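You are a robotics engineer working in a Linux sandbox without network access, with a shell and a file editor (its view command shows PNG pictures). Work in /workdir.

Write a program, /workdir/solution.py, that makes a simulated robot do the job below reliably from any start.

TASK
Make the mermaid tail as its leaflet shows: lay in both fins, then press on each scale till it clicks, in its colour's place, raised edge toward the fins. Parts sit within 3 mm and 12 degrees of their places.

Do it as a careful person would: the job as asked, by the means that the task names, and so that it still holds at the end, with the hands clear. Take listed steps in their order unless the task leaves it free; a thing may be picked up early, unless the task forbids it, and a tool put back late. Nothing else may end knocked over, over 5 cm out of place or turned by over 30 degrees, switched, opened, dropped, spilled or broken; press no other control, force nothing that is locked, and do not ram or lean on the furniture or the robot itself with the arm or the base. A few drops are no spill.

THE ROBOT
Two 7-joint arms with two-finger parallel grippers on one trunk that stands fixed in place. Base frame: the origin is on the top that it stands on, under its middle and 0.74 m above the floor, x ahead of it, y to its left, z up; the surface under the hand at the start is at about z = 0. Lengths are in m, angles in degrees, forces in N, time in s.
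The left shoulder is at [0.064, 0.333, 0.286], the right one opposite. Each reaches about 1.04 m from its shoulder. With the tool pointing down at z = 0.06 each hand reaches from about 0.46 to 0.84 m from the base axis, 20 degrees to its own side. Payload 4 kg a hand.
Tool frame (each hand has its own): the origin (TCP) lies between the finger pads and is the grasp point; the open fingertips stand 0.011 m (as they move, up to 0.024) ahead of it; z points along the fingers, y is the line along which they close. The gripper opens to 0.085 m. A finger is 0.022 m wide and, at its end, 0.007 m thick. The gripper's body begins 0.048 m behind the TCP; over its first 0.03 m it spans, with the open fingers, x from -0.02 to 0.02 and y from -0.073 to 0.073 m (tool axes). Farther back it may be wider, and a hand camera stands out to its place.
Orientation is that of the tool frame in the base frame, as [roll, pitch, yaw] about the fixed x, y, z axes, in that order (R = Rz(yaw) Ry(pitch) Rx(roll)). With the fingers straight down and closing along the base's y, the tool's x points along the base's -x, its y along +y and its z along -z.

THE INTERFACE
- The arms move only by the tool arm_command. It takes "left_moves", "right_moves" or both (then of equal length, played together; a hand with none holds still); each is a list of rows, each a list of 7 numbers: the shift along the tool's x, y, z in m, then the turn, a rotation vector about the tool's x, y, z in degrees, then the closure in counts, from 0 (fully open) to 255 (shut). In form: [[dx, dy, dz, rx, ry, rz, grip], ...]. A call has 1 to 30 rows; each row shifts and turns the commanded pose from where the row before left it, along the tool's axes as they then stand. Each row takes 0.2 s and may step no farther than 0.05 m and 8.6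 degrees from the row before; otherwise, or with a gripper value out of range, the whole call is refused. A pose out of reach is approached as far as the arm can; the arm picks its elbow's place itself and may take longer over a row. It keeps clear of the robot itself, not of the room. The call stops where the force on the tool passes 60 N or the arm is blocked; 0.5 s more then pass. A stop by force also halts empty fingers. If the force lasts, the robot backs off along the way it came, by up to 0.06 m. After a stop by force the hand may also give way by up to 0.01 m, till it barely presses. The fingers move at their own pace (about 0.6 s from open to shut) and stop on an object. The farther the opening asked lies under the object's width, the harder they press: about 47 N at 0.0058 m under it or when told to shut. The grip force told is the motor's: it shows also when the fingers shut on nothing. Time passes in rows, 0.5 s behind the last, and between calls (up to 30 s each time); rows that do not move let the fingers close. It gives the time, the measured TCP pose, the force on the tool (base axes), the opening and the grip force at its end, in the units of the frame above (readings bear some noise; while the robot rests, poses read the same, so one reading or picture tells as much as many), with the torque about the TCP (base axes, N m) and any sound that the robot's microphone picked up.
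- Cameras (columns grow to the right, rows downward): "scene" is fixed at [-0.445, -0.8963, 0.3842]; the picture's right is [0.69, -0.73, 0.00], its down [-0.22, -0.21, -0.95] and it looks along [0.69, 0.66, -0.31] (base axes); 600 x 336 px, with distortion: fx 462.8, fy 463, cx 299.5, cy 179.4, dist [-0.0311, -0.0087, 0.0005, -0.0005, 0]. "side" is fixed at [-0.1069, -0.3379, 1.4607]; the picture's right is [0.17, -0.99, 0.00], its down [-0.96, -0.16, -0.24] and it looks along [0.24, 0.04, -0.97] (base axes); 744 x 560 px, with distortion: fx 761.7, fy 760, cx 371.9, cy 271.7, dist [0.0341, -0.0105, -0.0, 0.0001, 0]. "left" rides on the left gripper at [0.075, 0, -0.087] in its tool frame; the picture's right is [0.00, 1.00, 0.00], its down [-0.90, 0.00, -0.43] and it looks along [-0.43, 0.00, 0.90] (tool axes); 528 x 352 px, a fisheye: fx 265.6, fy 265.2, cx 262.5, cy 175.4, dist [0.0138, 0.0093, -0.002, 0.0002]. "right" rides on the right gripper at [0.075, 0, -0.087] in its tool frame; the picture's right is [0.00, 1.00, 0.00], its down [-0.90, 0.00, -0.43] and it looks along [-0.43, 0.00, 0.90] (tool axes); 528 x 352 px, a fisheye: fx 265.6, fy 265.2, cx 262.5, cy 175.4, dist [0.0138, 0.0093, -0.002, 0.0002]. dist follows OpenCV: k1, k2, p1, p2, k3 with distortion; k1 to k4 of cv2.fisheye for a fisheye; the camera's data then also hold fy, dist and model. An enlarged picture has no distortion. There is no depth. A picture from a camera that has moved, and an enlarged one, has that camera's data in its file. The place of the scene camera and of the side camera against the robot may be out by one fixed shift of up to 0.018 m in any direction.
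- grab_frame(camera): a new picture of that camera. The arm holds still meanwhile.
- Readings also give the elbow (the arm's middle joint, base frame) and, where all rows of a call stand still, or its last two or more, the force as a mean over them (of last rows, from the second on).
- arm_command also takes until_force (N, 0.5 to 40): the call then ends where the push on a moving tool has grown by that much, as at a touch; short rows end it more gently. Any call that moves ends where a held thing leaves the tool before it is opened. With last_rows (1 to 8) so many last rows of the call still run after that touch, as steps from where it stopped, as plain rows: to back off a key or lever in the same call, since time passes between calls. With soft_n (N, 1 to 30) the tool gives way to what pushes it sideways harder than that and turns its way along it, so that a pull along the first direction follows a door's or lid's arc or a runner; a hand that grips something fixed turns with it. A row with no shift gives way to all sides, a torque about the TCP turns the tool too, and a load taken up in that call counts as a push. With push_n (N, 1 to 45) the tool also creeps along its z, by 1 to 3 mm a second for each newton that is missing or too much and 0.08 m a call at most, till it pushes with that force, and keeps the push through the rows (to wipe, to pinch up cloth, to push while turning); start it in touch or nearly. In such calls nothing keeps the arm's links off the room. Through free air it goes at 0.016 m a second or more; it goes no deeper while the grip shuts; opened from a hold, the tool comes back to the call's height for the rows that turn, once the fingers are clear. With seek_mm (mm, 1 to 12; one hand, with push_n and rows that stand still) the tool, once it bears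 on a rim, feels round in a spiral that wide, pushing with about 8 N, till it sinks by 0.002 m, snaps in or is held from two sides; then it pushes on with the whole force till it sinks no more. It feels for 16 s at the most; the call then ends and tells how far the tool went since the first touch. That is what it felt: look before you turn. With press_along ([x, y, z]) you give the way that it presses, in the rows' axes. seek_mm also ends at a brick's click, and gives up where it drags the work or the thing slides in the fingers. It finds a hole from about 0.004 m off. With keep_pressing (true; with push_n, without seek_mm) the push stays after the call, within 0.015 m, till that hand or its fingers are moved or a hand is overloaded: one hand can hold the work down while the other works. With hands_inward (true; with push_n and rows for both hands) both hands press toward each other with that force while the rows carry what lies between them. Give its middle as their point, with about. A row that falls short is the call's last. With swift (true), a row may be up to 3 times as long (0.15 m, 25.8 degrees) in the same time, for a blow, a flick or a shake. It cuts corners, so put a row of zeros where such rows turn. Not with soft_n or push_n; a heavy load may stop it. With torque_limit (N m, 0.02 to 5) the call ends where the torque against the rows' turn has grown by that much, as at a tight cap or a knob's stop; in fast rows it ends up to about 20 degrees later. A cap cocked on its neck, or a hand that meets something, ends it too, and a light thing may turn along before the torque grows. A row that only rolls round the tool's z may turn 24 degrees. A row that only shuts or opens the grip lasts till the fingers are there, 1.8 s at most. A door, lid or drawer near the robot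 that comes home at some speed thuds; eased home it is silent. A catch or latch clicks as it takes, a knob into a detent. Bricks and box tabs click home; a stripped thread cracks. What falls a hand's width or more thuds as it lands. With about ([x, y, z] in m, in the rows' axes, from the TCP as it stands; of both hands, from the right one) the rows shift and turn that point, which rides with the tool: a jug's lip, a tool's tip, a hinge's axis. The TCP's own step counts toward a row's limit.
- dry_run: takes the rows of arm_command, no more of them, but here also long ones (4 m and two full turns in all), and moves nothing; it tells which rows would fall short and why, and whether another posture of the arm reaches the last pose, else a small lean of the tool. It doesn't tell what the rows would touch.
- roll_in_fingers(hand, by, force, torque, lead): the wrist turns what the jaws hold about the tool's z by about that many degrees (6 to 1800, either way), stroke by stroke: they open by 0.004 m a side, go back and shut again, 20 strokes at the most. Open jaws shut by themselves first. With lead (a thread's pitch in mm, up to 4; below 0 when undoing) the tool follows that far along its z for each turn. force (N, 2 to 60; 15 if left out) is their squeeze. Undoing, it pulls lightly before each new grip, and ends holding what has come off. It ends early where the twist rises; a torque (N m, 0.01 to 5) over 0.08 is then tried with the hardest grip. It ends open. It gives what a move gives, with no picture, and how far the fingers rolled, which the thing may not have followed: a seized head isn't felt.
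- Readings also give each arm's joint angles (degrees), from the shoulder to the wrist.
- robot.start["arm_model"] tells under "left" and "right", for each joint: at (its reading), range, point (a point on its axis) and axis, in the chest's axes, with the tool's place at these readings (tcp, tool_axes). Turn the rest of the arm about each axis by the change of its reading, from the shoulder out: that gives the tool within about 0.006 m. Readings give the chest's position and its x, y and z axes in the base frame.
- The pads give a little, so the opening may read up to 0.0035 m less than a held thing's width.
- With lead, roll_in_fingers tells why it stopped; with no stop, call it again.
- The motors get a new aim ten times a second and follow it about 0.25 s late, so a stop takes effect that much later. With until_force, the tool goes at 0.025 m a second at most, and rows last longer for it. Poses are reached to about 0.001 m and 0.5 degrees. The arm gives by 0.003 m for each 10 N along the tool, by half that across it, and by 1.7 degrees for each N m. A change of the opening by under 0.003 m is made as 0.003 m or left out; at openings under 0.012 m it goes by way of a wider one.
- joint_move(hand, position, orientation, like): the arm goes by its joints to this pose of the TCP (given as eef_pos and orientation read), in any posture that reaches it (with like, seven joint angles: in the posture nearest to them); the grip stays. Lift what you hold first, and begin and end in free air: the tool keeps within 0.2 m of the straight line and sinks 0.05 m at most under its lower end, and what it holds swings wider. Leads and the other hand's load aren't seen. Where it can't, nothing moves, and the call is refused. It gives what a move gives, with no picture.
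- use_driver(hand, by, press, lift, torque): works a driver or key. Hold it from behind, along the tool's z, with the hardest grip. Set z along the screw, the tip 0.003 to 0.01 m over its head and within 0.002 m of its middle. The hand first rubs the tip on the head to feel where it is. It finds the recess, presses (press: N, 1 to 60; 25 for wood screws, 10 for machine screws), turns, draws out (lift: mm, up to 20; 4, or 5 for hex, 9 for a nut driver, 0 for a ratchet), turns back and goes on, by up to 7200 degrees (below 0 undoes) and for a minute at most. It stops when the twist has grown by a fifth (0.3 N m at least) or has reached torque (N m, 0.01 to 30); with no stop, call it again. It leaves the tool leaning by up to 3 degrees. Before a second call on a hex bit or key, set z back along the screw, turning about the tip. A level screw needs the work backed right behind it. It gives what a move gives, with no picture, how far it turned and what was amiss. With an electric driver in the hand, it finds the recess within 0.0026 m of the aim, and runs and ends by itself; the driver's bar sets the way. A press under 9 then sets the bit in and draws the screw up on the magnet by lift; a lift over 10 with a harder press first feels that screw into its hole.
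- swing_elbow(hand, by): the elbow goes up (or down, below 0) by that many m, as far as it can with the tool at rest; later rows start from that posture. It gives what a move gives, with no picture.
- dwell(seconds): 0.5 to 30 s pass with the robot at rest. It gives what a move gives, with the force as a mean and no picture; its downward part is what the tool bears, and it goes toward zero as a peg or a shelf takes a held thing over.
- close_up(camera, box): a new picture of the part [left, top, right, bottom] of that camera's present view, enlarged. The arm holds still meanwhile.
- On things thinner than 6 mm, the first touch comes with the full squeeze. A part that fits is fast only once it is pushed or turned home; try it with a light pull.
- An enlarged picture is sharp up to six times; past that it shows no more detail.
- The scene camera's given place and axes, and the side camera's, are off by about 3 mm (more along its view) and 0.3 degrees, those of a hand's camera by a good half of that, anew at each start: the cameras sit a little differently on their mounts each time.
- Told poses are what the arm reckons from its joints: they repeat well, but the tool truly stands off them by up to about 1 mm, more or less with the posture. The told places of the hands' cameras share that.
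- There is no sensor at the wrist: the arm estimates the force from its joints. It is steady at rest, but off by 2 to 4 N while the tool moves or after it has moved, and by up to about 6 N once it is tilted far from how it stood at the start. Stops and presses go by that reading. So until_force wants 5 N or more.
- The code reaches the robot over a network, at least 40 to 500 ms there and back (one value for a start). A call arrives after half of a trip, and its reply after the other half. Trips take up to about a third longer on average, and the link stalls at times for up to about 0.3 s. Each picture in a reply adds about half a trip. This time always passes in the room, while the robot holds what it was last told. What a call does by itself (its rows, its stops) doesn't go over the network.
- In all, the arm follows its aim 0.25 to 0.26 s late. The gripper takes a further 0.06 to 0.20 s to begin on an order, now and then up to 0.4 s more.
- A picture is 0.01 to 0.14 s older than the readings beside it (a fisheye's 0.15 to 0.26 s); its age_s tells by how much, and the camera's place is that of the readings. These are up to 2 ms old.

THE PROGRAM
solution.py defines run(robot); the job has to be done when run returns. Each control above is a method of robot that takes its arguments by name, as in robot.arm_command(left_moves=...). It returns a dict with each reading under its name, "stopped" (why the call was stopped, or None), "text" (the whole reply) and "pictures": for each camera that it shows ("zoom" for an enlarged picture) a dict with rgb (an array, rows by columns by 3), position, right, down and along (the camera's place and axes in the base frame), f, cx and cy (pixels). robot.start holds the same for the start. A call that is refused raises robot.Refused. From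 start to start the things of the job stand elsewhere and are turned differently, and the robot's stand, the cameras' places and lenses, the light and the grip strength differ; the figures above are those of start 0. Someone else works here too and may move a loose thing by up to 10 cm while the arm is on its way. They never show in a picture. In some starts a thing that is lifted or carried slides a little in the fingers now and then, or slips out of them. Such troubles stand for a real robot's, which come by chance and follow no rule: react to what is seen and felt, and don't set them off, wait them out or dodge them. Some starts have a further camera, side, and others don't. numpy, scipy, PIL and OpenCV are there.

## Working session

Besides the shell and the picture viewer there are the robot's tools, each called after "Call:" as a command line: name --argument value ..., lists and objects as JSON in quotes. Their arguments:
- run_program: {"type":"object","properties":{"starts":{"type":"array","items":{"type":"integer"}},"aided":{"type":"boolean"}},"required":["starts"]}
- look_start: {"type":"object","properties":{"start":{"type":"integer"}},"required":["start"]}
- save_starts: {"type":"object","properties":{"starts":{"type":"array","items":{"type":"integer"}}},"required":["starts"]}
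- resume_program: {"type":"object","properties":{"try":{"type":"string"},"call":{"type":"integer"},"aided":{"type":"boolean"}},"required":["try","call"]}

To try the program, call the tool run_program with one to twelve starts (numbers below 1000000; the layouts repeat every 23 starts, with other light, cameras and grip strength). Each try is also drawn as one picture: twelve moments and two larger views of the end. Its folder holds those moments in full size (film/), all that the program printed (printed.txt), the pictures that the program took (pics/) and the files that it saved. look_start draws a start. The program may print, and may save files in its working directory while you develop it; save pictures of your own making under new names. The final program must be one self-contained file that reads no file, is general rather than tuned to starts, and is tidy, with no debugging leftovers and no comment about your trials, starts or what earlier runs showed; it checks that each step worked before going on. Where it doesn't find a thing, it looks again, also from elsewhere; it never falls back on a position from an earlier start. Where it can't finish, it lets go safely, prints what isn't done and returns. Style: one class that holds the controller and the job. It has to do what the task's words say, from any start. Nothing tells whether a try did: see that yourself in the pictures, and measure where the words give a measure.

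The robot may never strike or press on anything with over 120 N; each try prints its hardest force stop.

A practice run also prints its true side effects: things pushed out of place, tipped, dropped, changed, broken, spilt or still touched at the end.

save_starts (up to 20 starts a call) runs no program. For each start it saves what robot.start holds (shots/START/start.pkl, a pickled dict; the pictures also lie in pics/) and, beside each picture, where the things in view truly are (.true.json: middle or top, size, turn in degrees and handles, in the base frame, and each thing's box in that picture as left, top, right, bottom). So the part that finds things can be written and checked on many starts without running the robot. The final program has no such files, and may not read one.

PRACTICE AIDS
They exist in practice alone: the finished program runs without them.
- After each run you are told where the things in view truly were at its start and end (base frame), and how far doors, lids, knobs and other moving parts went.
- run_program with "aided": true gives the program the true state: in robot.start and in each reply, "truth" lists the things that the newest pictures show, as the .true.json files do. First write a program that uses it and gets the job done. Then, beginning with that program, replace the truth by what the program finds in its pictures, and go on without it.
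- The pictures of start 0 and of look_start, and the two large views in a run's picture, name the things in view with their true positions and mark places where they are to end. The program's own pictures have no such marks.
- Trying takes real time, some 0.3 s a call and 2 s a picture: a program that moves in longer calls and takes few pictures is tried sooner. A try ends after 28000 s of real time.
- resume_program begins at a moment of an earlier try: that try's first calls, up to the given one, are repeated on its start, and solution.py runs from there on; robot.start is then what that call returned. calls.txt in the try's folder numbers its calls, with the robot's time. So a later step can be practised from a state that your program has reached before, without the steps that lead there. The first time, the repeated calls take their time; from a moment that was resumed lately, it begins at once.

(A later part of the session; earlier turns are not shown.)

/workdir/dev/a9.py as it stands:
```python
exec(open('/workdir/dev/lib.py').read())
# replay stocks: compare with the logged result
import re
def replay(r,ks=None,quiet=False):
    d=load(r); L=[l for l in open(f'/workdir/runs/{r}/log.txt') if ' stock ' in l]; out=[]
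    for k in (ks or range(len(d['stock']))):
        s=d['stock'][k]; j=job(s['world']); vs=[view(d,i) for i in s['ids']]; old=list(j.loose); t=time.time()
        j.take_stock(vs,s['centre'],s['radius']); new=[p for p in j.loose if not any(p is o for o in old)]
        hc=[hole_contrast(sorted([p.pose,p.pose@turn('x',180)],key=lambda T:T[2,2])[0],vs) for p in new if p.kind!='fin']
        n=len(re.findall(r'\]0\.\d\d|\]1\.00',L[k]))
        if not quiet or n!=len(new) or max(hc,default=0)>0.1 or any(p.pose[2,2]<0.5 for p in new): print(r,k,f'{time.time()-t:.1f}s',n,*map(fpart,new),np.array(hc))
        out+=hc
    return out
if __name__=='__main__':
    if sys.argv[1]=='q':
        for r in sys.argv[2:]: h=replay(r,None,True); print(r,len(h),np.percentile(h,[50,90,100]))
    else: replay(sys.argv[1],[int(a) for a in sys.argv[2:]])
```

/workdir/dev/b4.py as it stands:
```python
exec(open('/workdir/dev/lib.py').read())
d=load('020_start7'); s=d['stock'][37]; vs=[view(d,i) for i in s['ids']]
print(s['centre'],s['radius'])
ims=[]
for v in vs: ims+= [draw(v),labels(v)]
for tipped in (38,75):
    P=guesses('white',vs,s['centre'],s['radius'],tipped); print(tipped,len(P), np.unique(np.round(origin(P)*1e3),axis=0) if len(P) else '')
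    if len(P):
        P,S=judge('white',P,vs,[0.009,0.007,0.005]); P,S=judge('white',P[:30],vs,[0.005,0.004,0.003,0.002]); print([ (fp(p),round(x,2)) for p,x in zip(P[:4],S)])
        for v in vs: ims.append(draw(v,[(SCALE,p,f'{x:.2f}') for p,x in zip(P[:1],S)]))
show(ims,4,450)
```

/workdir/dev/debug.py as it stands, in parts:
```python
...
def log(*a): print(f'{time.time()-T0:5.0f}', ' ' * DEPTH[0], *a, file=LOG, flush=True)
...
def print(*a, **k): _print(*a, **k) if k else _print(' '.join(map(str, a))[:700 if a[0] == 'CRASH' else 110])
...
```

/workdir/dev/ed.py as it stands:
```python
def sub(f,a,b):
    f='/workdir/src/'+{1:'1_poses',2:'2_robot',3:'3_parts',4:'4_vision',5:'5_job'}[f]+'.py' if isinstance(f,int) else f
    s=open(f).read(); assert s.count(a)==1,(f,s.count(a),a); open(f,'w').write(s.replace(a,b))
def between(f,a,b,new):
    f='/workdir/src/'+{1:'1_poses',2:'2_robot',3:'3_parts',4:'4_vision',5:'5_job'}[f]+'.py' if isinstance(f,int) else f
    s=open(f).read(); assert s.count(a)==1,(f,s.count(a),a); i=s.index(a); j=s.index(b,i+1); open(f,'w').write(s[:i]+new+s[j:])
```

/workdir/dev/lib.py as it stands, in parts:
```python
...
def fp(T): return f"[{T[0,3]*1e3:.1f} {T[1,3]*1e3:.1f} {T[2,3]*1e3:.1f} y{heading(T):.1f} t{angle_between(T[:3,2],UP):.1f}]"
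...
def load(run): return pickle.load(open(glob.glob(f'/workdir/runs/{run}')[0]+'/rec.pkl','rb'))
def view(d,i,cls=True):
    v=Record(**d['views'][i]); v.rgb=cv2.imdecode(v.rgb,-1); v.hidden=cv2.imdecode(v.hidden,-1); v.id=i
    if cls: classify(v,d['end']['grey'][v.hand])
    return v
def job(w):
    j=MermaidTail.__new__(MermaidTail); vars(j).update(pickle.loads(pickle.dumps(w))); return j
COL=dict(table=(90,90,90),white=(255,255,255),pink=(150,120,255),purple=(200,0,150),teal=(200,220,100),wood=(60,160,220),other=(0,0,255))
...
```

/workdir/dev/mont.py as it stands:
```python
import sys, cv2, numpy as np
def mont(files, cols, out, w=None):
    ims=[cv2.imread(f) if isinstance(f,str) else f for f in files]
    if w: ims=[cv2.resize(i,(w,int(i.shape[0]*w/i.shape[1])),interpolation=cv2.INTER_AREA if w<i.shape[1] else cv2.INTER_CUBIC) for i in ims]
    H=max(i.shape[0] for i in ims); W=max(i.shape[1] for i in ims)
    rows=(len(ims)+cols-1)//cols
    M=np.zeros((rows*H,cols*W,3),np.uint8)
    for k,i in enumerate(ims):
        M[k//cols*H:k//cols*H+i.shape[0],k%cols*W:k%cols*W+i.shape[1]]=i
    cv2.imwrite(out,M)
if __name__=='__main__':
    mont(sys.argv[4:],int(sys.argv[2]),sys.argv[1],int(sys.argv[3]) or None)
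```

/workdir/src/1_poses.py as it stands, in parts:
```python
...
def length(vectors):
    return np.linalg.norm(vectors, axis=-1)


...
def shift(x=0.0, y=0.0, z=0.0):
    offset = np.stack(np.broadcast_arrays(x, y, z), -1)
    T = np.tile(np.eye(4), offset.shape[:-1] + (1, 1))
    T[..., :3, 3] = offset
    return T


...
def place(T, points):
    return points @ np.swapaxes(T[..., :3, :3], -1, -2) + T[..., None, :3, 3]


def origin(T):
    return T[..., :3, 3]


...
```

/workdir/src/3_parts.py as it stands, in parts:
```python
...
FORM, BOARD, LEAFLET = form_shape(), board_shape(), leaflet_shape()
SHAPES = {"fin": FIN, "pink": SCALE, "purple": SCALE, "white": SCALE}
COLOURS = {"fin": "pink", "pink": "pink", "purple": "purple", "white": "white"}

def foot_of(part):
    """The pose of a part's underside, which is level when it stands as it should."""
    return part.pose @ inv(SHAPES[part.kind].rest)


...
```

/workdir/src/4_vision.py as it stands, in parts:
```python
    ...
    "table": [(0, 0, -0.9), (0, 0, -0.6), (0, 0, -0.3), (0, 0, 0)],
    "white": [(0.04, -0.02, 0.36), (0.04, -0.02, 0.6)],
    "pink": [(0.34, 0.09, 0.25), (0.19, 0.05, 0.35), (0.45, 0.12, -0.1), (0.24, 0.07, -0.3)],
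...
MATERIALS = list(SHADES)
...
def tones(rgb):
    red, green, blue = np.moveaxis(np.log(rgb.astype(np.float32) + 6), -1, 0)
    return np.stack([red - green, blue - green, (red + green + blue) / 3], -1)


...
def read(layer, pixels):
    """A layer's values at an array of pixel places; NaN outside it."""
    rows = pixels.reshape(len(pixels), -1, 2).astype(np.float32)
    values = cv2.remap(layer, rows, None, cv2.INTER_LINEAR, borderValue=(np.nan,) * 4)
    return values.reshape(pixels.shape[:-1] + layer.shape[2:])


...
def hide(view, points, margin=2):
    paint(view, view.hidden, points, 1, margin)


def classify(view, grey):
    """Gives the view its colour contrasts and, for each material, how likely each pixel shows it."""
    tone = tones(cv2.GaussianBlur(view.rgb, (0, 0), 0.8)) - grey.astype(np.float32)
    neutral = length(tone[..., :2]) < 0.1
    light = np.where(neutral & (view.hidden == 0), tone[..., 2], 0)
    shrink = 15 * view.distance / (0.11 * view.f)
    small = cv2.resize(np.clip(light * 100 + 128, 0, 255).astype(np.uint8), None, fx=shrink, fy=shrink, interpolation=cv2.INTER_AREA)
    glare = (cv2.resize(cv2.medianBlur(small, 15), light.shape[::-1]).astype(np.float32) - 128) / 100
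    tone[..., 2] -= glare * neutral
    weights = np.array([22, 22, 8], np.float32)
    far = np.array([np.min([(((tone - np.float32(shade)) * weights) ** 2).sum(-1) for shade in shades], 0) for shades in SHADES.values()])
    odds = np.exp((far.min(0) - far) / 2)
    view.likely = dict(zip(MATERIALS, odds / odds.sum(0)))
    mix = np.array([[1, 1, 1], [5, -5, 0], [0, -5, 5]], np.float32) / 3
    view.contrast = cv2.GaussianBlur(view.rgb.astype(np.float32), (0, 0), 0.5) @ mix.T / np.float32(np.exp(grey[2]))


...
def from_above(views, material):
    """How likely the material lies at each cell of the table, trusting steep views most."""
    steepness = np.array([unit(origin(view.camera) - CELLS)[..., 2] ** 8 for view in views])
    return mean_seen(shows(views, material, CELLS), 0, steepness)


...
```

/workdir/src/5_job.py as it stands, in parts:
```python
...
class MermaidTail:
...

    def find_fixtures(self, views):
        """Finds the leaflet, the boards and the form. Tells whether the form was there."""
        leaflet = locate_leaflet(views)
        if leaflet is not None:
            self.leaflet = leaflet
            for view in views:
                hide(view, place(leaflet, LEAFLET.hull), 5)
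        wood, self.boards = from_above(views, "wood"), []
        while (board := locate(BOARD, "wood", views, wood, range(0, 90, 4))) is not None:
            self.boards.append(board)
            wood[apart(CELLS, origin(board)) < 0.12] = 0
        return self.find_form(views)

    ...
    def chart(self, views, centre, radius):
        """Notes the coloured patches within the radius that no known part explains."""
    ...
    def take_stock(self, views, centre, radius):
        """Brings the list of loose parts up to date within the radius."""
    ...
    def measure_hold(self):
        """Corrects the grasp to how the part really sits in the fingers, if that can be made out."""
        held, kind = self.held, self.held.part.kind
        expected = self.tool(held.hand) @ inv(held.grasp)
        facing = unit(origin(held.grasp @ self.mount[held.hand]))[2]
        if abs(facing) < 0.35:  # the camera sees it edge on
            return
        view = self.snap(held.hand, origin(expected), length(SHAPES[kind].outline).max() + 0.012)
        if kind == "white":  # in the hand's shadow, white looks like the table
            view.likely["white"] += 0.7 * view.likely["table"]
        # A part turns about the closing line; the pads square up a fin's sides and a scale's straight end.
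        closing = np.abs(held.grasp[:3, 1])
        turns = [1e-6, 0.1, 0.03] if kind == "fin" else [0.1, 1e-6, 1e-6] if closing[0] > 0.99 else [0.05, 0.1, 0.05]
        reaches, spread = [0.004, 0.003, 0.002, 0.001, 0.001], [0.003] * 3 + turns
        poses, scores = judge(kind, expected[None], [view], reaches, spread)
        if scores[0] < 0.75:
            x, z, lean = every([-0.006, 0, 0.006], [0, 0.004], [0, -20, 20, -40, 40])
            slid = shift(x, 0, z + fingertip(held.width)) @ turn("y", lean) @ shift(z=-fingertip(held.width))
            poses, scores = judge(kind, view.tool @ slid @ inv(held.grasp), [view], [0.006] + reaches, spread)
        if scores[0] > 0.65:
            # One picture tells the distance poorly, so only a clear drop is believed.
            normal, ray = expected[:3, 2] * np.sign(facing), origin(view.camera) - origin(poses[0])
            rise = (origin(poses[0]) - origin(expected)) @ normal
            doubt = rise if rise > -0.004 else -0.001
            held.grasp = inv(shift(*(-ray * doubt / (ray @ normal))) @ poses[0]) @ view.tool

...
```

View /workdir/dev/m.png

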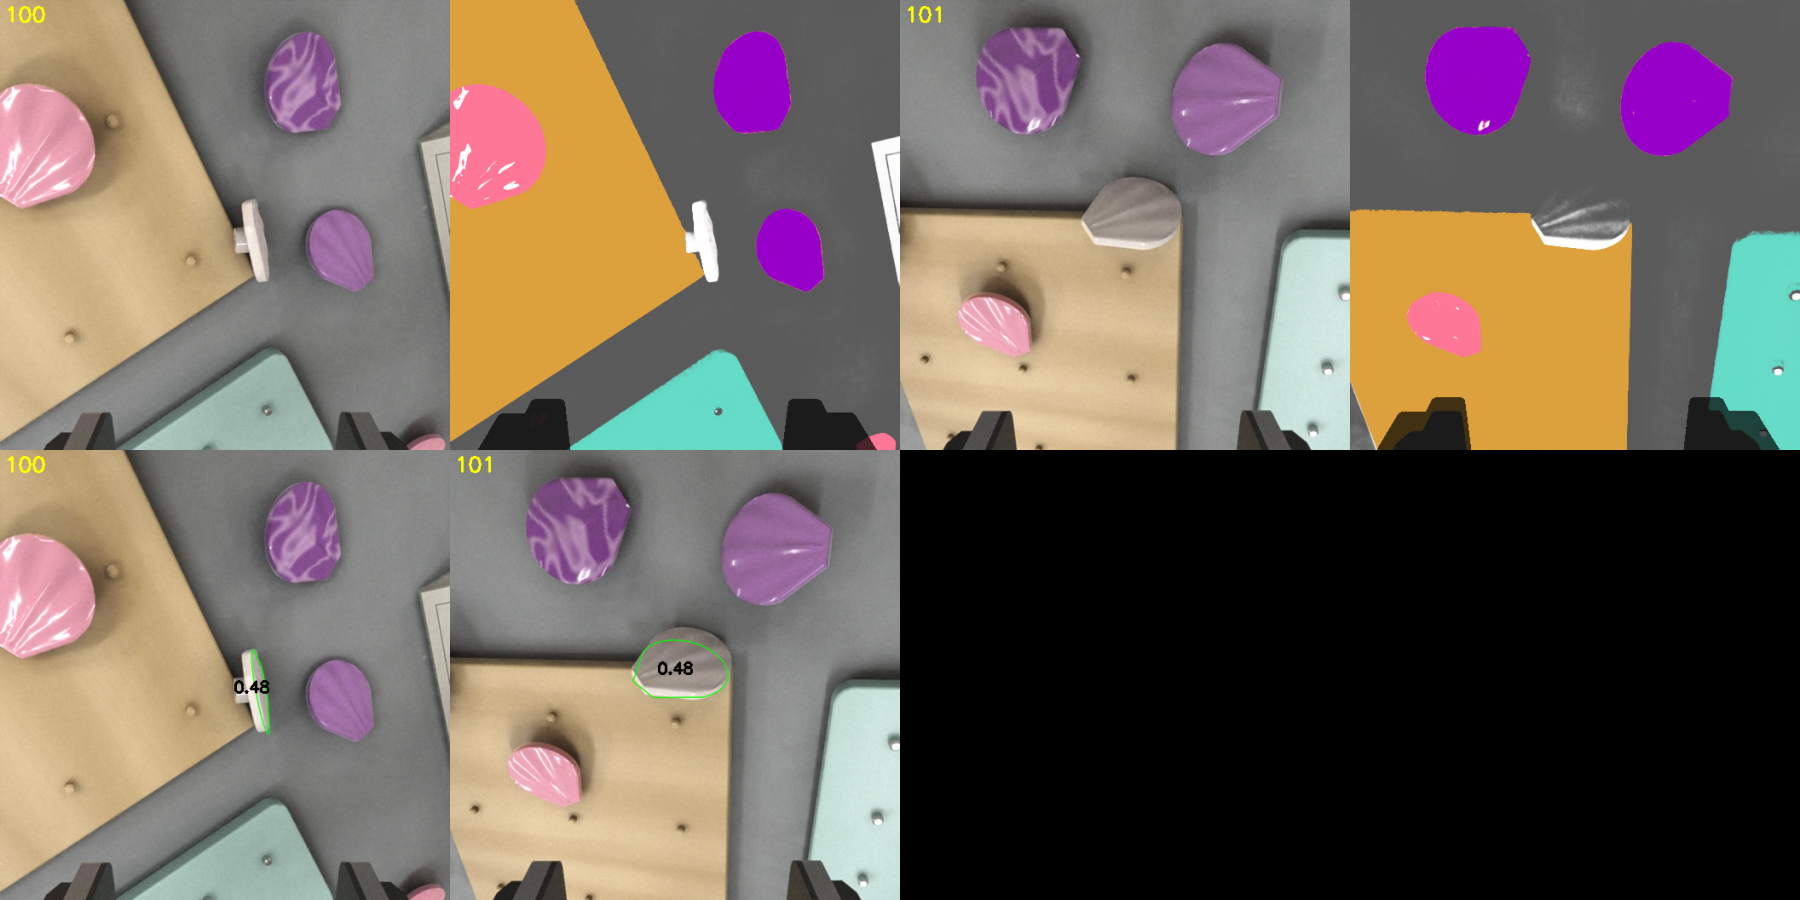

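```bash
cd /workdir; cat > dev/b5.py <<'EOF'
exec(open('/workdir/dev/lib.py').read())
d=load('020_start7'); v=view(d,101); t=tones(cv2.GaussianBlur(v.rgb,(0,0),0.8))-d['end']['grey'][v.hand]; k=v.rgb.shape[0]/450
print(v.rgb.shape)
for name,(x,y) in dict(face=(235,205),face2=(255,220),face3=(215,215),table=(235,150),table2=(300,200),shadow=(200,195)).items(): print(name,np.round(t[int(y*k)-3:int(y*k)+4,int(x*k)-3:int(x*k)+4].mean((0,1)),3).tolist())
# table hue spread + white hue over runs
for r in sorted(glob.glob('/workdir/runs/020_start*')):
    d=load(r.split('/')[-1]); A=[];W=[]
    for s in d['stock'][::6]:
        for i in s['ids']:
            v=view(d,i); t=tones(cv2.GaussianBlur(v.rgb,(0,0),0.8))-d['end']['grey'][v.hand]
            m=cv2.erode(((v.likely['table']>0.8)&(v.hidden==0)&(t[...,2]>-0.35)).astype(np.uint8),np.ones((7,7)))>0; A.append(t[m][::50])
            m=cv2.erode(((v.likely['white']>0.8)&(v.hidden==0)).astype(np.uint8),np.ones((7,7)))>0; W.append(t[m][::10])
    A=np.concatenate(A);W=np.concatenate(W)
    print(r[-8:],'table r',np.percentile(A[:,0],[1,50,95,99]).round(3).tolist(),'b',np.percentile(A[:,1],[1,5,50,99]).round(3).tolist(),'white',np.median(W,0).round(3).tolist())
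EOF
python3 dev/b5.py
```

```text
(528, 528, 3)
face [0.0949999988079071, -0.03500000014901161, -0.08699999749660492]
face2 [0.08399999886751175, -0.04100000113248825, -0.020999999716877937]
face3 [0.07800000160932541, -0.04500000178813934, 0.03200000151991844]
table [0.006000000052154064, 0.0010000000474974513, -0.18000000715255737]
table2 [-0.0, 0.0010000000474974513, -0.12300000339746475]
shadow [0.057999998331069946, -0.03799999877810478, -0.15700000524520874]
0_start0 table r [-0.015, -0.001, 0.012, 0.018] b [-0.024, -0.014, 0.001, 0.016] white [0.05999999865889549, -0.02800000086426735, 0.4429999887943268]
_start10 table r [-0.023, -0.001, 0.014, 0.025] b [-0.026, -0.014, 0.002, 0.02] white [0.061000000685453415, -0.03700000047683716, 0.421999990940094]
_start11 table r [-0.017, -0.002, 0.008, 0.012] b [-0.014, -0.008, 0.003, 0.018] white [0.05900000035762787, -0.02199999988079071, 0.4490000009536743]
_start12 table r [-0.019, -0.0, 0.014, 0.026] b [-0.024, -0.016, -0.001, 0.019] white [0.05700000002980232, -0.024000000208616257, 0.41999998688697815]
_start13 table r [-0.019, -0.0, 0.012, 0.025] b [-0.024, -0.015, -0.001, 0.015] white [0.05900000035762787, -0.024000000208616257, 0.45899999141693115]
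_start14 table r [-0.019, -0.001, 0.021, 0.066] b [-0.091, -0.024, 0.0, 0.016] white [0.05999999865889549, -0.027000000700354576, 0.41100001335144043]
_start18 table r [-0.015, -0.001, 0.016, 0.024] b [-0.029, -0.019, 0.002, 0.018] white [0.05400000140070915, -0.026000000536441803, 0.33399999141693115]
_start20 table r [-0.021, -0.003, 0.009, 0.022] b [-0.018, -0.014, 0.0, 0.019] white [0.057999998331069946, -0.026000000536441803, 0.41100001335144043]
0_start6 table r [-0.018, 0.0, 0.014, 0.025] b [-0.023, -0.014, 0.001, 0.019] white [0.04500000178813934, -0.02500000037252903, 0.43299999833106995]
0_start7 table r [-0.02, 0.0, 0.032, 0.071] b [-0.1, -0.045, -0.0, 0.019] white [0.03799999877810478, -0.029999999329447746, 0.40400001406669617]
0_start8 table r [-0.017, -0.001, 0.011, 0.021] b [-0.019, -0.01, -0.001, 0.014] white [0.05299999937415123, -0.027000000700354576, 0.3499999940395355]
0_start9 table r [-0.02, 0.001, 0.057, 0.08] b [-0.109, -0.081, -0.001, 0.021] white [0.061000000685453415, -0.026000000536441803, 0.47200000286102295]
```

```bash
cd /workdir/dev && python3 - <<'EOF'
from ed import *
sub(4,'"white": [(0.04, -0.02, 0.36), (0.04, -0.02, 0.6)],','"white": [(0.04, -0.02, 0.36), (0.04, -0.02, 0.6), (0.11, -0.045, 0)],')
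EOF
cd ..; python3 dev/b4.py; python3 dev/a9.py 020_start7 37
```

```text
[0.4  0.24 0.02] 0.07
38 150 [[413. 223.  23.]
 [413. 235.  23.]
 [419. 245.  23.]]
[('[415.1 232.8 21.7 y-78.9 t62.3]', np.float64(0.97)), ('[414.7 232.6 22.2 y-63.8 t62.3]', np.float64(0.86)), ('[415.6 233.8 21.1 y-92.7 t61.9]', np.float64(0.8)), ('[414.0 233.8 23.8 y-86.8 t73.9]', np.float64(0.78))]
75 150 [[409. 225.  31.]
 [409. 237.  31.]
 [415. 247.  31.]]
[('[414.0 233.8 23.8 y-87.1 t74.0]', np.float64(0.81)), ('[414.4 229.7 19.8 y91.5 t73.8]', np.float64(0.73)), ('[413.9 230.2 21.1 y87.0 t74.2]', np.float64(0.72)), ('[413.9 230.2 21.2 y87.0 t105.9]', np.float64(0.69))]
020_start7 37 0.6s 1 purple[461.5 185.6 4.0 y99.2 t37.7]0.99 white[405.5 237.1 18.3 y-94.9 t72.4]0.93 [ 0.01 -0.01]
```

View /workdir/dev/m.png

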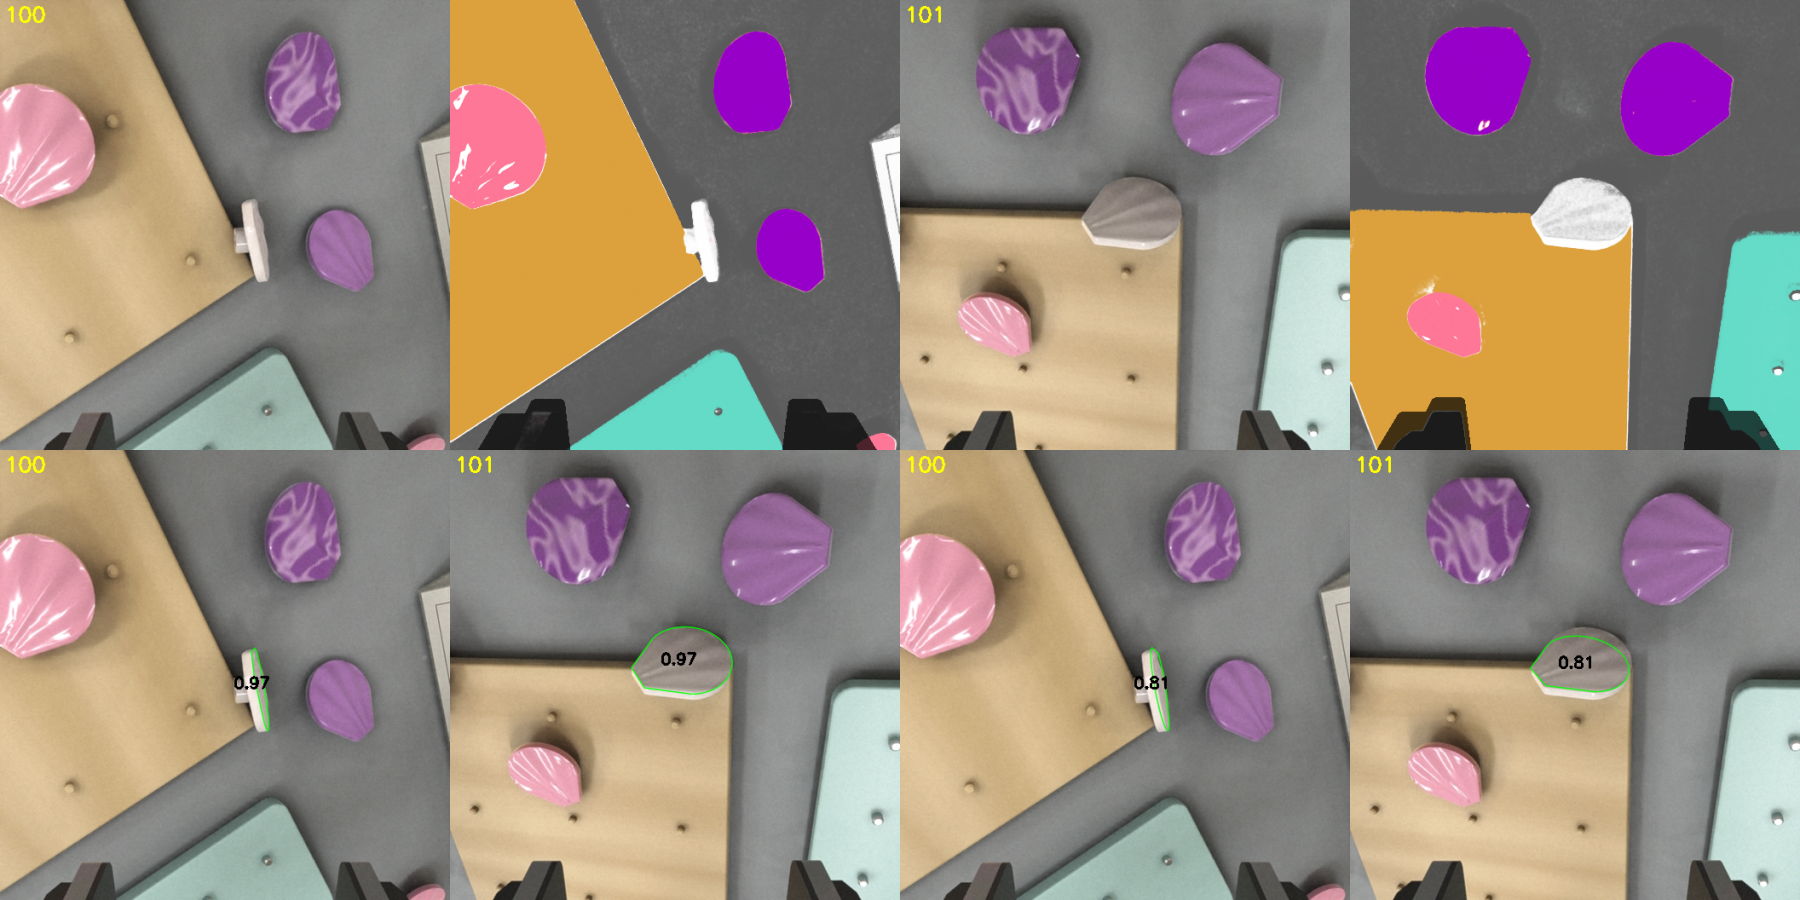

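```bash
cd /workdir; cat > dev/b6.py <<'EOF'
exec(open('/workdir/dev/lib.py').read())
import re
for r in sys.argv[1:]:
    d=load(r); log=open(f'/workdir/runs/{r}/log.txt').read().split('\n'); L=[l for l in log if ' stock ' in l]; D=[]
    F=[l for l in log if 'fixtures' in l][0]; ids=eval(re.search(r'\[[\d, ]+\]',F).group())
    j=job(d['stock'][0]['world']); j.loose=[]; j.leaflet=shift(0.5); old=j.stray.copy(); vs=[view(d,i) for i in ids]
    j.find_fixtures(vs); j.chart(vs,np.zeros(3),2)
    print(r,F[F.index(']')+1:][:200]); print('   now',fp(j.form),'leaflet',fp(j.leaflet),[fp(b) for b in j.boards],'white cells',(old==3).sum(),(j.stray==3).sum())
    for k in range(len(d['stock'])):
        s=d['stock'][k]; j=job(s['world']); vs=[view(d,i) for i in s['ids']]; old=list(j.loose)
        j.take_stock(vs,s['centre'],s['radius']); new=[p for p in j.loose if not any(p is o for o in old)]
        was=[(m[0],np.array(m[1:4],float),float(m[4]),float(m[5]),float(m[6])) for m in re.findall(r'(\w+)\[(\S+) (\S+) (\S+) y(\S+) t(\S+)\](\d\.\d\d)',L[k])]
        bad=len(was)!=len(new)
        for p in new:
            e=min([length(w[1]-origin(foot_of(p))*1e3) for w in was if w[0]==p.kind],default=99); D.append(min(e,5)); bad|=e>1.5
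        if bad: print('  ',k,'was',L[k].split('s ',1)[1][:200],'\n      now',*map(fpart,new))
    print('   diffs',np.percentile(D,[50,90,99]),flush=True)
EOF
(python3 dev/b6.py 020_start7 020_start9 020_start14 020_start0 020_start11 020_start12> /tmp/r1.txt 2>&1 &); python3 dev/b6.py 020_start18 020_start6 020_start10 020_start13 020_start20 020_start8 > /tmp/r2.txt 2>&1; sleep 20; cat /tmp/r1.txt /tmp/r2.txt | cut -c1-230
```

```text
020_start7  [303.2 -6.1 0.0 y-89.9 t0.0] leaflet [537.0 11.9 0.0 y-1.0 t0.0] ['[272.3 -315.2 0.0 y3.1 t0.0]', '[302.5 315.8 0.0 y0.2 t0.0]']
   now [303.2 -6.1 0.0 y-89.9 t0.0] leaflet [537.0 11.9 0.0 y-1.0 t0.0] ['[272.3 -315.2 0.0 y3.2 t0.0]', '[302.5 315.8 0.0 y0.2 t0.0]'] white cells 759 5891
   37 was purple[461.5 185.6 4.0 y99.3 t37.8]0.99 missing 1 
      now purple[461.5 185.6 4.0 y99.2 t37.7]0.99 white[405.5 237.1 18.3 y-94.9 t72.4]0.93
   52 was purple[461.6 186.2 4.7 y99.5 t38.1]1.00 purple[474.9 283.3 0.0 y122.3 t0.0]0.99 missing 1 
      now purple[461.6 186.2 4.7 y99.7 t38.0]1.00 purple[474.9 283.3 0.0 y122.3 t0.0]0.99 white[406.1 237.8 19.4 y-93.9 t71.0]0.82
   66 was purple[475.4 282.7 0.0 y121.8 t0.0]0.97 missing 1 
      now purple[475.4 282.7 0.0 y121.8 t0.0]0.97 white[405.9 237.3 18.5 y-95.7 t73.3]0.93
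   67 was purple[471.6 285.0 4.2 y111.4 t38.2]0.98 missing 1 
      now purple[471.6 285.0 4.2 y111.4 t38.2]0.98 white[405.7 237.0 18.6 y-95.7 t73.3]0.97
   80 was purple[461.5 186.3 5.2 y99.0 t39.1]1.00 missing 1 
      now purple[461.5 186.3 5.2 y98.9 t39.1]1.00 white[405.7 237.9 19.7 y-95.9 t73.7]0.94
   82 was purple[459.2 187.1 0.0 y94.3 t0.0]0.98 missing 1 
      now purple[459.2 187.1 0.0 y94.3 t0.0]0.98 white[405.8 237.1 19.9 y-95.9 t74.0]0.94
   87 was purple[471.1 285.4 5.0 y111.5 t38.7]1.00 missing 4 
      now purple[471.1 285.4 5.0 y111.5 t38.6]1.00 white[405.3 237.2 19.7 y-96.2 t74.2]0.95
   100 was purple[471.4 285.4 3.9 y111.8 t38.2]1.00 missing 2 
      now purple[471.4 285.4 3.9 y111.8 t38.1]0.99 white[405.5 236.9 18.6 y-95.7 t73.6]0.97
   110 was purple[471.2 285.4 3.8 y111.9 t38.0]0.99 missing 2 
      now purple[471.2 285.4 3.8 y111.9 t37.9]0.99 white[405.4 236.9 18.4 y-95.8 t73.7]0.98
   diffs [0.05 0.25 5.  ]
020_start9  [266.4 -25.4 -0.0 y-93.4 t0.0] leaflet [545.0 12.0 0.0 y0.0 t0.0] ['[304.2 -324.9 0.0 y0.1 t0.0]', '[307.4 314.7 -0.0 y90.0 t0.0]']
   now [266.4 -25.4 -0.0 y-93.4 t0.0] leaflet [545.0 12.0 0.0 y0.0 t0.0] ['[304.2 -325.1 0.0 y0.0 t0.0]', '[307.2 314.6 -0.0 y0.1 t0.0]'] white cells 2198 6513
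   diffs [0.07 0.18 0.34]
020_start14  [260.8 102.4 -0.0 y-91.4 t0.0] leaflet [545.0 4.2 0.0 y2.0 t0.0] ['[305.4 -223.8 -0.0 y89.8 t0.0]', '[329.2 425.3 -0.0 y1.8 t0.0]']
   now [260.8 102.4 -0.0 y-91.4 t0.0] leaflet [545.0 4.2 0.0 y2.0 t0.0] ['[305.4 -223.8 -0.0 y89.8 t0.0]', '[329.2 425.2 -0.0 y1.8 t0.0]'] white cells 1763 7435
   diffs [0.05 0.12 0.17]
020_start0  [306.2 -205.4 -0.0 y-89.9 t0.0] leaflet [557.0 -188.3 0.0 y-3.0 t0.0] ['[306.9 113.6 -0.0 y-0.1 t0.0]', '[306.7 -525.2 -0.0 y-0.1 t0.0]']
   now [306.2 -205.4 -0.0 y-89.9 t0.0] leaflet [557.0 -188.3 0.0 y-3.0 t0.0] ['[306.9 113.7 -0.0 y-0.1 t0.0]', '[307.0 -524.9 -0.0 y-0.2 t0.0]'] white cells 644 3876
   diffs [0.05 0.13 0.3 ]
020_start11  [305.7 -203.5 0.0 y-90.0 t0.0] leaflet [529.0 -207.9 0.0 y1.0 t0.0] ['[306.2 -522.5 0.0 y-0.3 t0.0]', '[313.6 140.7 -0.0 y1.7 t0.0]']
   now [305.7 -203.5 0.0 y-90.0 t0.0] leaflet [529.0 -203.9 0.0 y1.0 t0.0] ['[306.1 -522.3 0.0 y-0.2 t0.0]', '[313.6 140.7 -0.0 y1.7 t0.0]'] white cells 688 3680
   diffs [0.05 0.16 0.21]
020_start18  [207.8 92.0 0.0 y-95.0 t0.0] leaflet [541.0 32.1 0.0 y1.0 t0.0] ['[306.5 414.6 0.0 y-0.0 t0.0]', '[308.6 -227.4 0.0 y-0.0 t0.0]']
   now [207.8 92.0 0.0 y-95.0 t0.0] leaflet [541.0 32.1 0.0 y1.0 t0.0] ['[306.3 414.6 0.0 y-0.1 t0.0]', '[308.6 -227.2 0.0 y-0.1 t0.0]', '[392.0 906.2 0.0 y0.2 t0.0]'] white cells 991 7684
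   8 was pink[384.6 -368.7 0.0 y-123.3 t0.0]0.91 missing 6 
      now pink[384.5 -368.7 0.0 y-123.2 t0.0]0.89 white[293.8 -368.4 0.0 y135.9 t0.0]0.99
   diffs [0.06 0.14 1.71]
020_start6  [285.8 168.8 0.0 y-87.9 t0.0] leaflet [557.0 56.1 0.0 y1.0 t0.0] ['[303.0 -175.9 0.0 y0.2 t0.0]', '[305.6 469.2 0.0 y-0.3 t0.0]']
   now [285.8 168.8 0.0 y-87.9 t0.0] leaflet [557.0 56.1 0.0 y1.0 t0.0] ['[303.0 -175.8 0.0 y0.1 t0.0]', '[305.3 469.3 0.0 y-0.2 t0.0]'] white cells 1040 7824
   13 was purple[502.1 -113.7 0.0 y-174.6 t0.0]0.98 missing 4 
      now purple[502.1 -113.7 0.0 y-174.6 t0.0]0.98 fin[487.3 -11.2 0.0 y-104.7 t0.0]0.98
   37 was pink[167.6 -96.4 0.0 y-79.8 t0.0]0.98 missing 0 
      now pink[167.6 -96.4 0.0 y-80.0 t0.0]0.97 pink[242.2 -62.8 3.6 y146.1 t22.2]0.99
   diffs [0.06 0.14 5.  ]
020_start10  [305.3 -5.1 0.0 y-90.1 t0.0] leaflet [565.0 44.0 0.0 y0.0 t0.0] ['[304.0 -324.3 0.0 y0.1 t0.0]', '[307.2 315.0 0.0 y89.9 t0.0]']
   now [305.3 -5.1 0.0 y-90.1 t0.0] leaflet [565.0 44.0 0.0 y0.0 t0.0] ['[303.9 -324.3 0.0 y0.1 t0.0]', '[307.2 315.0 0.0 y89.9 t0.0]'] white cells 706 5610
   diffs [0.07 0.21 0.36]
020_start13  [306.9 -6.4 -0.0 y-89.9 t0.0] leaflet [569.0 83.9 0.0 y-1.0 t0.0] ['[305.4 312.5 -0.0 y0.2 t0.0]', '[309.0 -327.1 -0.0 y-0.1 t0.0]']
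   now [306.9 -6.4 -0.0 y-89.9 t0.0] leaflet [569.0 87.9 0.0 y-1.0 t0.0] ['[305.4 312.5 -0.0 y0.2 t0.0]', '[309.1 -327.2 -0.0 y-0.1 t0.0]'] white cells 845 6271
   diffs [0.06 0.17 0.34]
020_start20  [231.9 -84.2 0.0 y83.7 t0.0] leaflet [549.0 11.6 0.0 y-5.0 t0.0] ['[315.8 212.7 0.0 y-0.3 t0.0]', '[291.5 -419.8 0.0 y1.9 t0.0]']
   now [231.9 -84.2 0.0 y83.7 t0.0] leaflet [549.0 11.6 0.0 y-5.0 t0.0] ['[315.8 212.8 0.0 y-0.3 t0.0]', '[291.5 -420.0 0.0 y1.9 t0.0]'] white cells 557 4380
   diffs [0.06 0.12 0.19]
020_start8  [314.2 -11.1 -0.0 y-88.8 t0.0] leaflet [545.0 -60.3 0.0 y-3.0 t0.0] ['[308.4 -304.7 0.0 y2.2 t0.0]', '[290.1 312.7 0.0 y2.2 t0.0]']
   now [314.2 -11.1 -0.0 y-88.8 t0.0] leaflet [545.0 -60.3 0.0 y-3.0 t0.0] ['[308.4 -304.8 0.0 y2.2 t0.0]', '[290.0 312.7 -0.0 y2.2 t0.0]'] white cells 510 5057
   4 was pink[323.1 322.5 12.0 y137.2 t0.0]0.99 missing 13 
      now pink[323.1 322.4 12.0 y137.2 t0.0]0.98 pink[240.9 290.6 12.0 y19.8 t0.0]1.00
   12 was missing 1 
      now white[221.4 -334.2 12.0 y169.4 t0.0]0.99
   13 was missing 1 
      now white[221.2 -334.5 12.0 y169.4 t0.0]0.96
   16 was pink[282.1 60.4 11.4 y90.5 t25.2]0.96 missing 1 
      now pink[286.1 63.6 32.4 y85.4 t168.9]0.93
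   17 was missing 1 
      now white[221.0 -334.4 12.0 y169.3 t0.0]0.99
   38 was pink[282.4 61.3 12.4 y89.1 t25.3]0.99 missing 0 
      now pink[285.9 64.7 33.5 y84.7 t170.5]0.99
   39 was pink[459.9 -19.8 -5.1 y-59.8 t15.2]1.00 missing 0 
      now pink[459.2 -20.3 15.8 y-60.8 t166.0]1.00
   42 was pink[459.8 -20.9 -5.2 y-59.4 t15.3]0.98 missing 0 
      now pink[459.2 -21.4 15.8 y-60.6 t166.0]0.98
   43 was pink[312.8 16.0 14.5 y-88.7 t6.2]0.90 missing 0 
      now pink[313.0 19.5 35.5 y-87.9 t157.0]0.96
   44 was pink[312.9 16.1 14.2 y-88.1 t6.6]0.91 missing 0 
      now pink[313.0 19.3 35.5 y-88.3 t157.5]0.96
   45 was pink[313.0 15.8 14.5 y-88.5 t6.2]0.91 missing 0 
      now pink[313.1 19.1 35.8 y-88.2 t157.2]0.95
   46 was pink[313.3 15.8 14.3 y-88.2 t6.4]0.92 missing 0 
      now pink[313.4 19.0 35.6 y-88.1 t157.3]0.97
   47 was pink[313.2 16.1 13.8 y-88.2 t6.8]0.92 missing 0 
      now pink[313.2 19.3 35.1 y-88.1 t157.7]0.96
   48 was pink[313.1 15.8 14.0 y-88.3 t6.3]0.91 missing 0 
      now pink[313.3 19.1 35.2 y-88.0 t157.5]0.95
   49 was pink[313.4 15.9 14.3 y-88.1 t6.0]0.92 missing 0 
      now pink[313.5 19.2 35.4 y-87.9 t157.4]0.97
   50 was pink[313.2 15.9 13.7 y-88.2 t6.7]0.91 missing 0 
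      now pink[313.5 19.2 34.9 y-87.7 t157.5]0.96
   51 was pink[313.3 15.9 14.1 y-88.0 t6.2]0.94 missing 0 
      now pink[313.3 19.2 35.2 y-88.0 t157.5]0.96
   52 was pink[313.5 15.9 14.0 y-88.3 t6.5]0.90 missing 0 
      now pink[313.5 19.1 35.3 y-88.1 t157.5]0.96
   53 was pink[313.7 16.0 13.5 y-87.9 t6.6]0.90 missing 0 
      now pink[313.7 19.2 34.9 y-88.0 t157.6]0.96
   54 was pink[313.8 16.1 14.2 y-87.9 t6.0]0.92 missing 0 
      now pink[313.8 19.4 35.4 y-88.1 t157.5]0.97
   55 was pink[313.8 15.6 13.8 y-88.0 t6.2]0.92 missing 0 
      now pink[313.8 18.9 35.0 y-87.8 t157.4]0.97
   56 was pink[314.3 15.7 14.1 y-88.1 t5.9]0.91 missing 0 
      now pink[314.2 19.1 35.3 y-88.1 t157.2]0.97
   57 was pink[314.3 15.6 14.0 y-87.9 t6.1]0.92 missing 0 
      now pink[314.2 19.0 35.1 y-88.1 t157.4]0.97
   58 was pink[314.3 15.6 14.1 y-88.2 t6.0]0.91 missing 0 
      now pink[314.2 18.9 35.3 y-88.1 t157.5]0.97
   59 was pink[314.6 15.8 14.1 y-88.4 t6.0]0.92 missing 0 
      now pink[314.3 19.1 35.3 y-88.6 t157.4]0.97
   60 was pink[314.6 15.7 14.2 y-88.4 t6.5]0.89 missing 0 
      now pink[314.3 19.0 35.3 y-88.7 t157.6]0.95
   61 was pink[314.9 16.0 13.8 y-88.4 t6.7]0.88 missing 0 
      now pink[314.6 19.2 35.1 y-88.7 t157.4]0.95
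   62 was pink[315.3 15.9 13.8 y-88.5 t6.8]0.88 missing 0 
      now pink[314.9 19.3 35.0 y-88.8 t157.3]0.95
   63 was pink[315.4 15.9 13.9 y-88.5 t6.6]0.88 missing 0 
      now pink[315.0 19.1 35.0 y-88.8 t157.6]0.94
   64 was pink[315.8 15.7 14.1 y-88.7 t5.8]0.91 missing 0 
      now pink[315.4 19.1 35.2 y-89.1 t157.1]0.94
   65 was pink[316.1 15.9 13.9 y-88.9 t6.4]0.88 missing 0 
      now pink[315.7 19.2 35.1 y-89.2 t157.5]0.95
   74 was pink[316.6 15.1 14.1 y-89.1 t5.7]0.95 missing 2 
      now pink[316.0 18.5 35.2 y-89.7 t157.5]0.98
   80 was pink[323.3 321.5 12.0 y137.4 t0.0]0.98 pink[241.1 289.6 12.0 y20.0 t0.0]0.99 missing 9 
      now pink[323.4 321.5 12.0 y137.1 t0.0]0.98 pink[251.0 293.9 14.3 y-152.8 t27.1]0.68
   82 was pink[316.3 15.7 12.1 y-89.2 t6.5]0.91 missing 7 
      now pink[316.5 19.0 33.1 y-88.9 t157.7]0.94
   diffs [0.09 5.   5.  ]
```

```bash
cd /workdir/dev && python3 - <<'EOF'
from ed import *
sub(4,'"white": [(0.04, -0.02, 0.36), (0.04, -0.02, 0.6), (0.11, -0.045, 0)],','"white": [(0.04, -0.02, 0.36), (0.04, -0.02, 0.6)],')
sub(4,'''    view.likely = dict(zip(MATERIALS, odds / odds.sum(0)))
''','''    view.likely = dict(zip(MATERIALS, odds / odds.sum(0)))
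    warmth = np.clip((tone[..., 0] - tone[..., 1] - 0.06) / 0.05, 0, 1)  # white in the shade is a warm grey
    view.likely["pale"] = view.likely["white"] + warmth * view.likely["table"]
''')
sub(3,'"purple": "purple", "white": "white"}','"purple": "purple", "white": "pale"}')
sub(5,'''            view.likely["white"] += 0.7 * view.likely["table"]''','''            view.likely["pale"] = np.maximum(view.likely["pale"], view.likely["white"] + 0.7 * view.likely["table"])''')
EOF
cd ..; python3 dev/a9.py 020_start7 37 52 66;python3 dev/a9.py 020_start8 80 12; cat > dev/b7.py <<'EOF'
exec(open('/workdir/dev/lib.py').read())
import re
ims=[]
for r,n in [('020_start7',1),('020_start18',0),('020_start9',0)]:
    d=load(r); log=open(f'/workdir/runs/{r}/log.txt').read().split('\n')
    F=[l for l in log if 'fixtures' in l][n]; ids=eval(re.search(r'\[[\d, ]+\]',F).group()); vs=[view(d,i) for i in ids]
    for v in vs: hide(v,place(d['end']['leaflet'],LEAFLET.hull),5)
    a=np.dstack([from_above(vs,'white'),from_above(vs,'pale'),from_above(vs,'pink')+from_above(vs,'purple')])
    b=sum(from_above(vs,m)[...,None]*np.array(COL[m]) for m in MATERIALS)
    ims+=[cv2.resize(x.astype(np.uint8)[::-1,::-1],None,fx=2,fy=2,interpolation=0) for x in (a*255,b)]
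cv2.imwrite('/workdir/dev/m.png',np.vstack([np.hstack(ims[i:i+2]) for i in (0,2,4)]))
EOF
python3 dev/b7.py
```

```text
020_start7 37 0.7s 1 purple[461.5 185.6 4.0 y99.3 t37.8]0.99 white[405.5 237.1 18.2 y-94.9 t72.6]0.94 [ 0.01 -0.01]
020_start7 52 0.8s 2 purple[461.6 186.2 4.7 y99.5 t38.1]1.00 purple[474.9 283.3 0.0 y122.3 t0.0]0.99 white[406.0 237.9 19.4 y-94.1 t71.1]0.84 [ 0.01 -0.03 -0.02]
020_start7 66 0.5s 1 purple[475.4 282.7 0.0 y121.8 t0.0]0.97 white[406.0 237.3 18.4 y-95.3 t73.3]0.91 [ 0.02 -0.  ]
020_start8 80 0.6s 2 pink[323.3 321.5 12.0 y137.4 t0.0]0.98 pink[241.1 289.6 12.0 y20.0 t0.0]0.99 [0.   0.01]
020_start8 12 0.3s 0 white[221.3 -334.3 12.0 y169.5 t0.0]0.99 [0.01]
```

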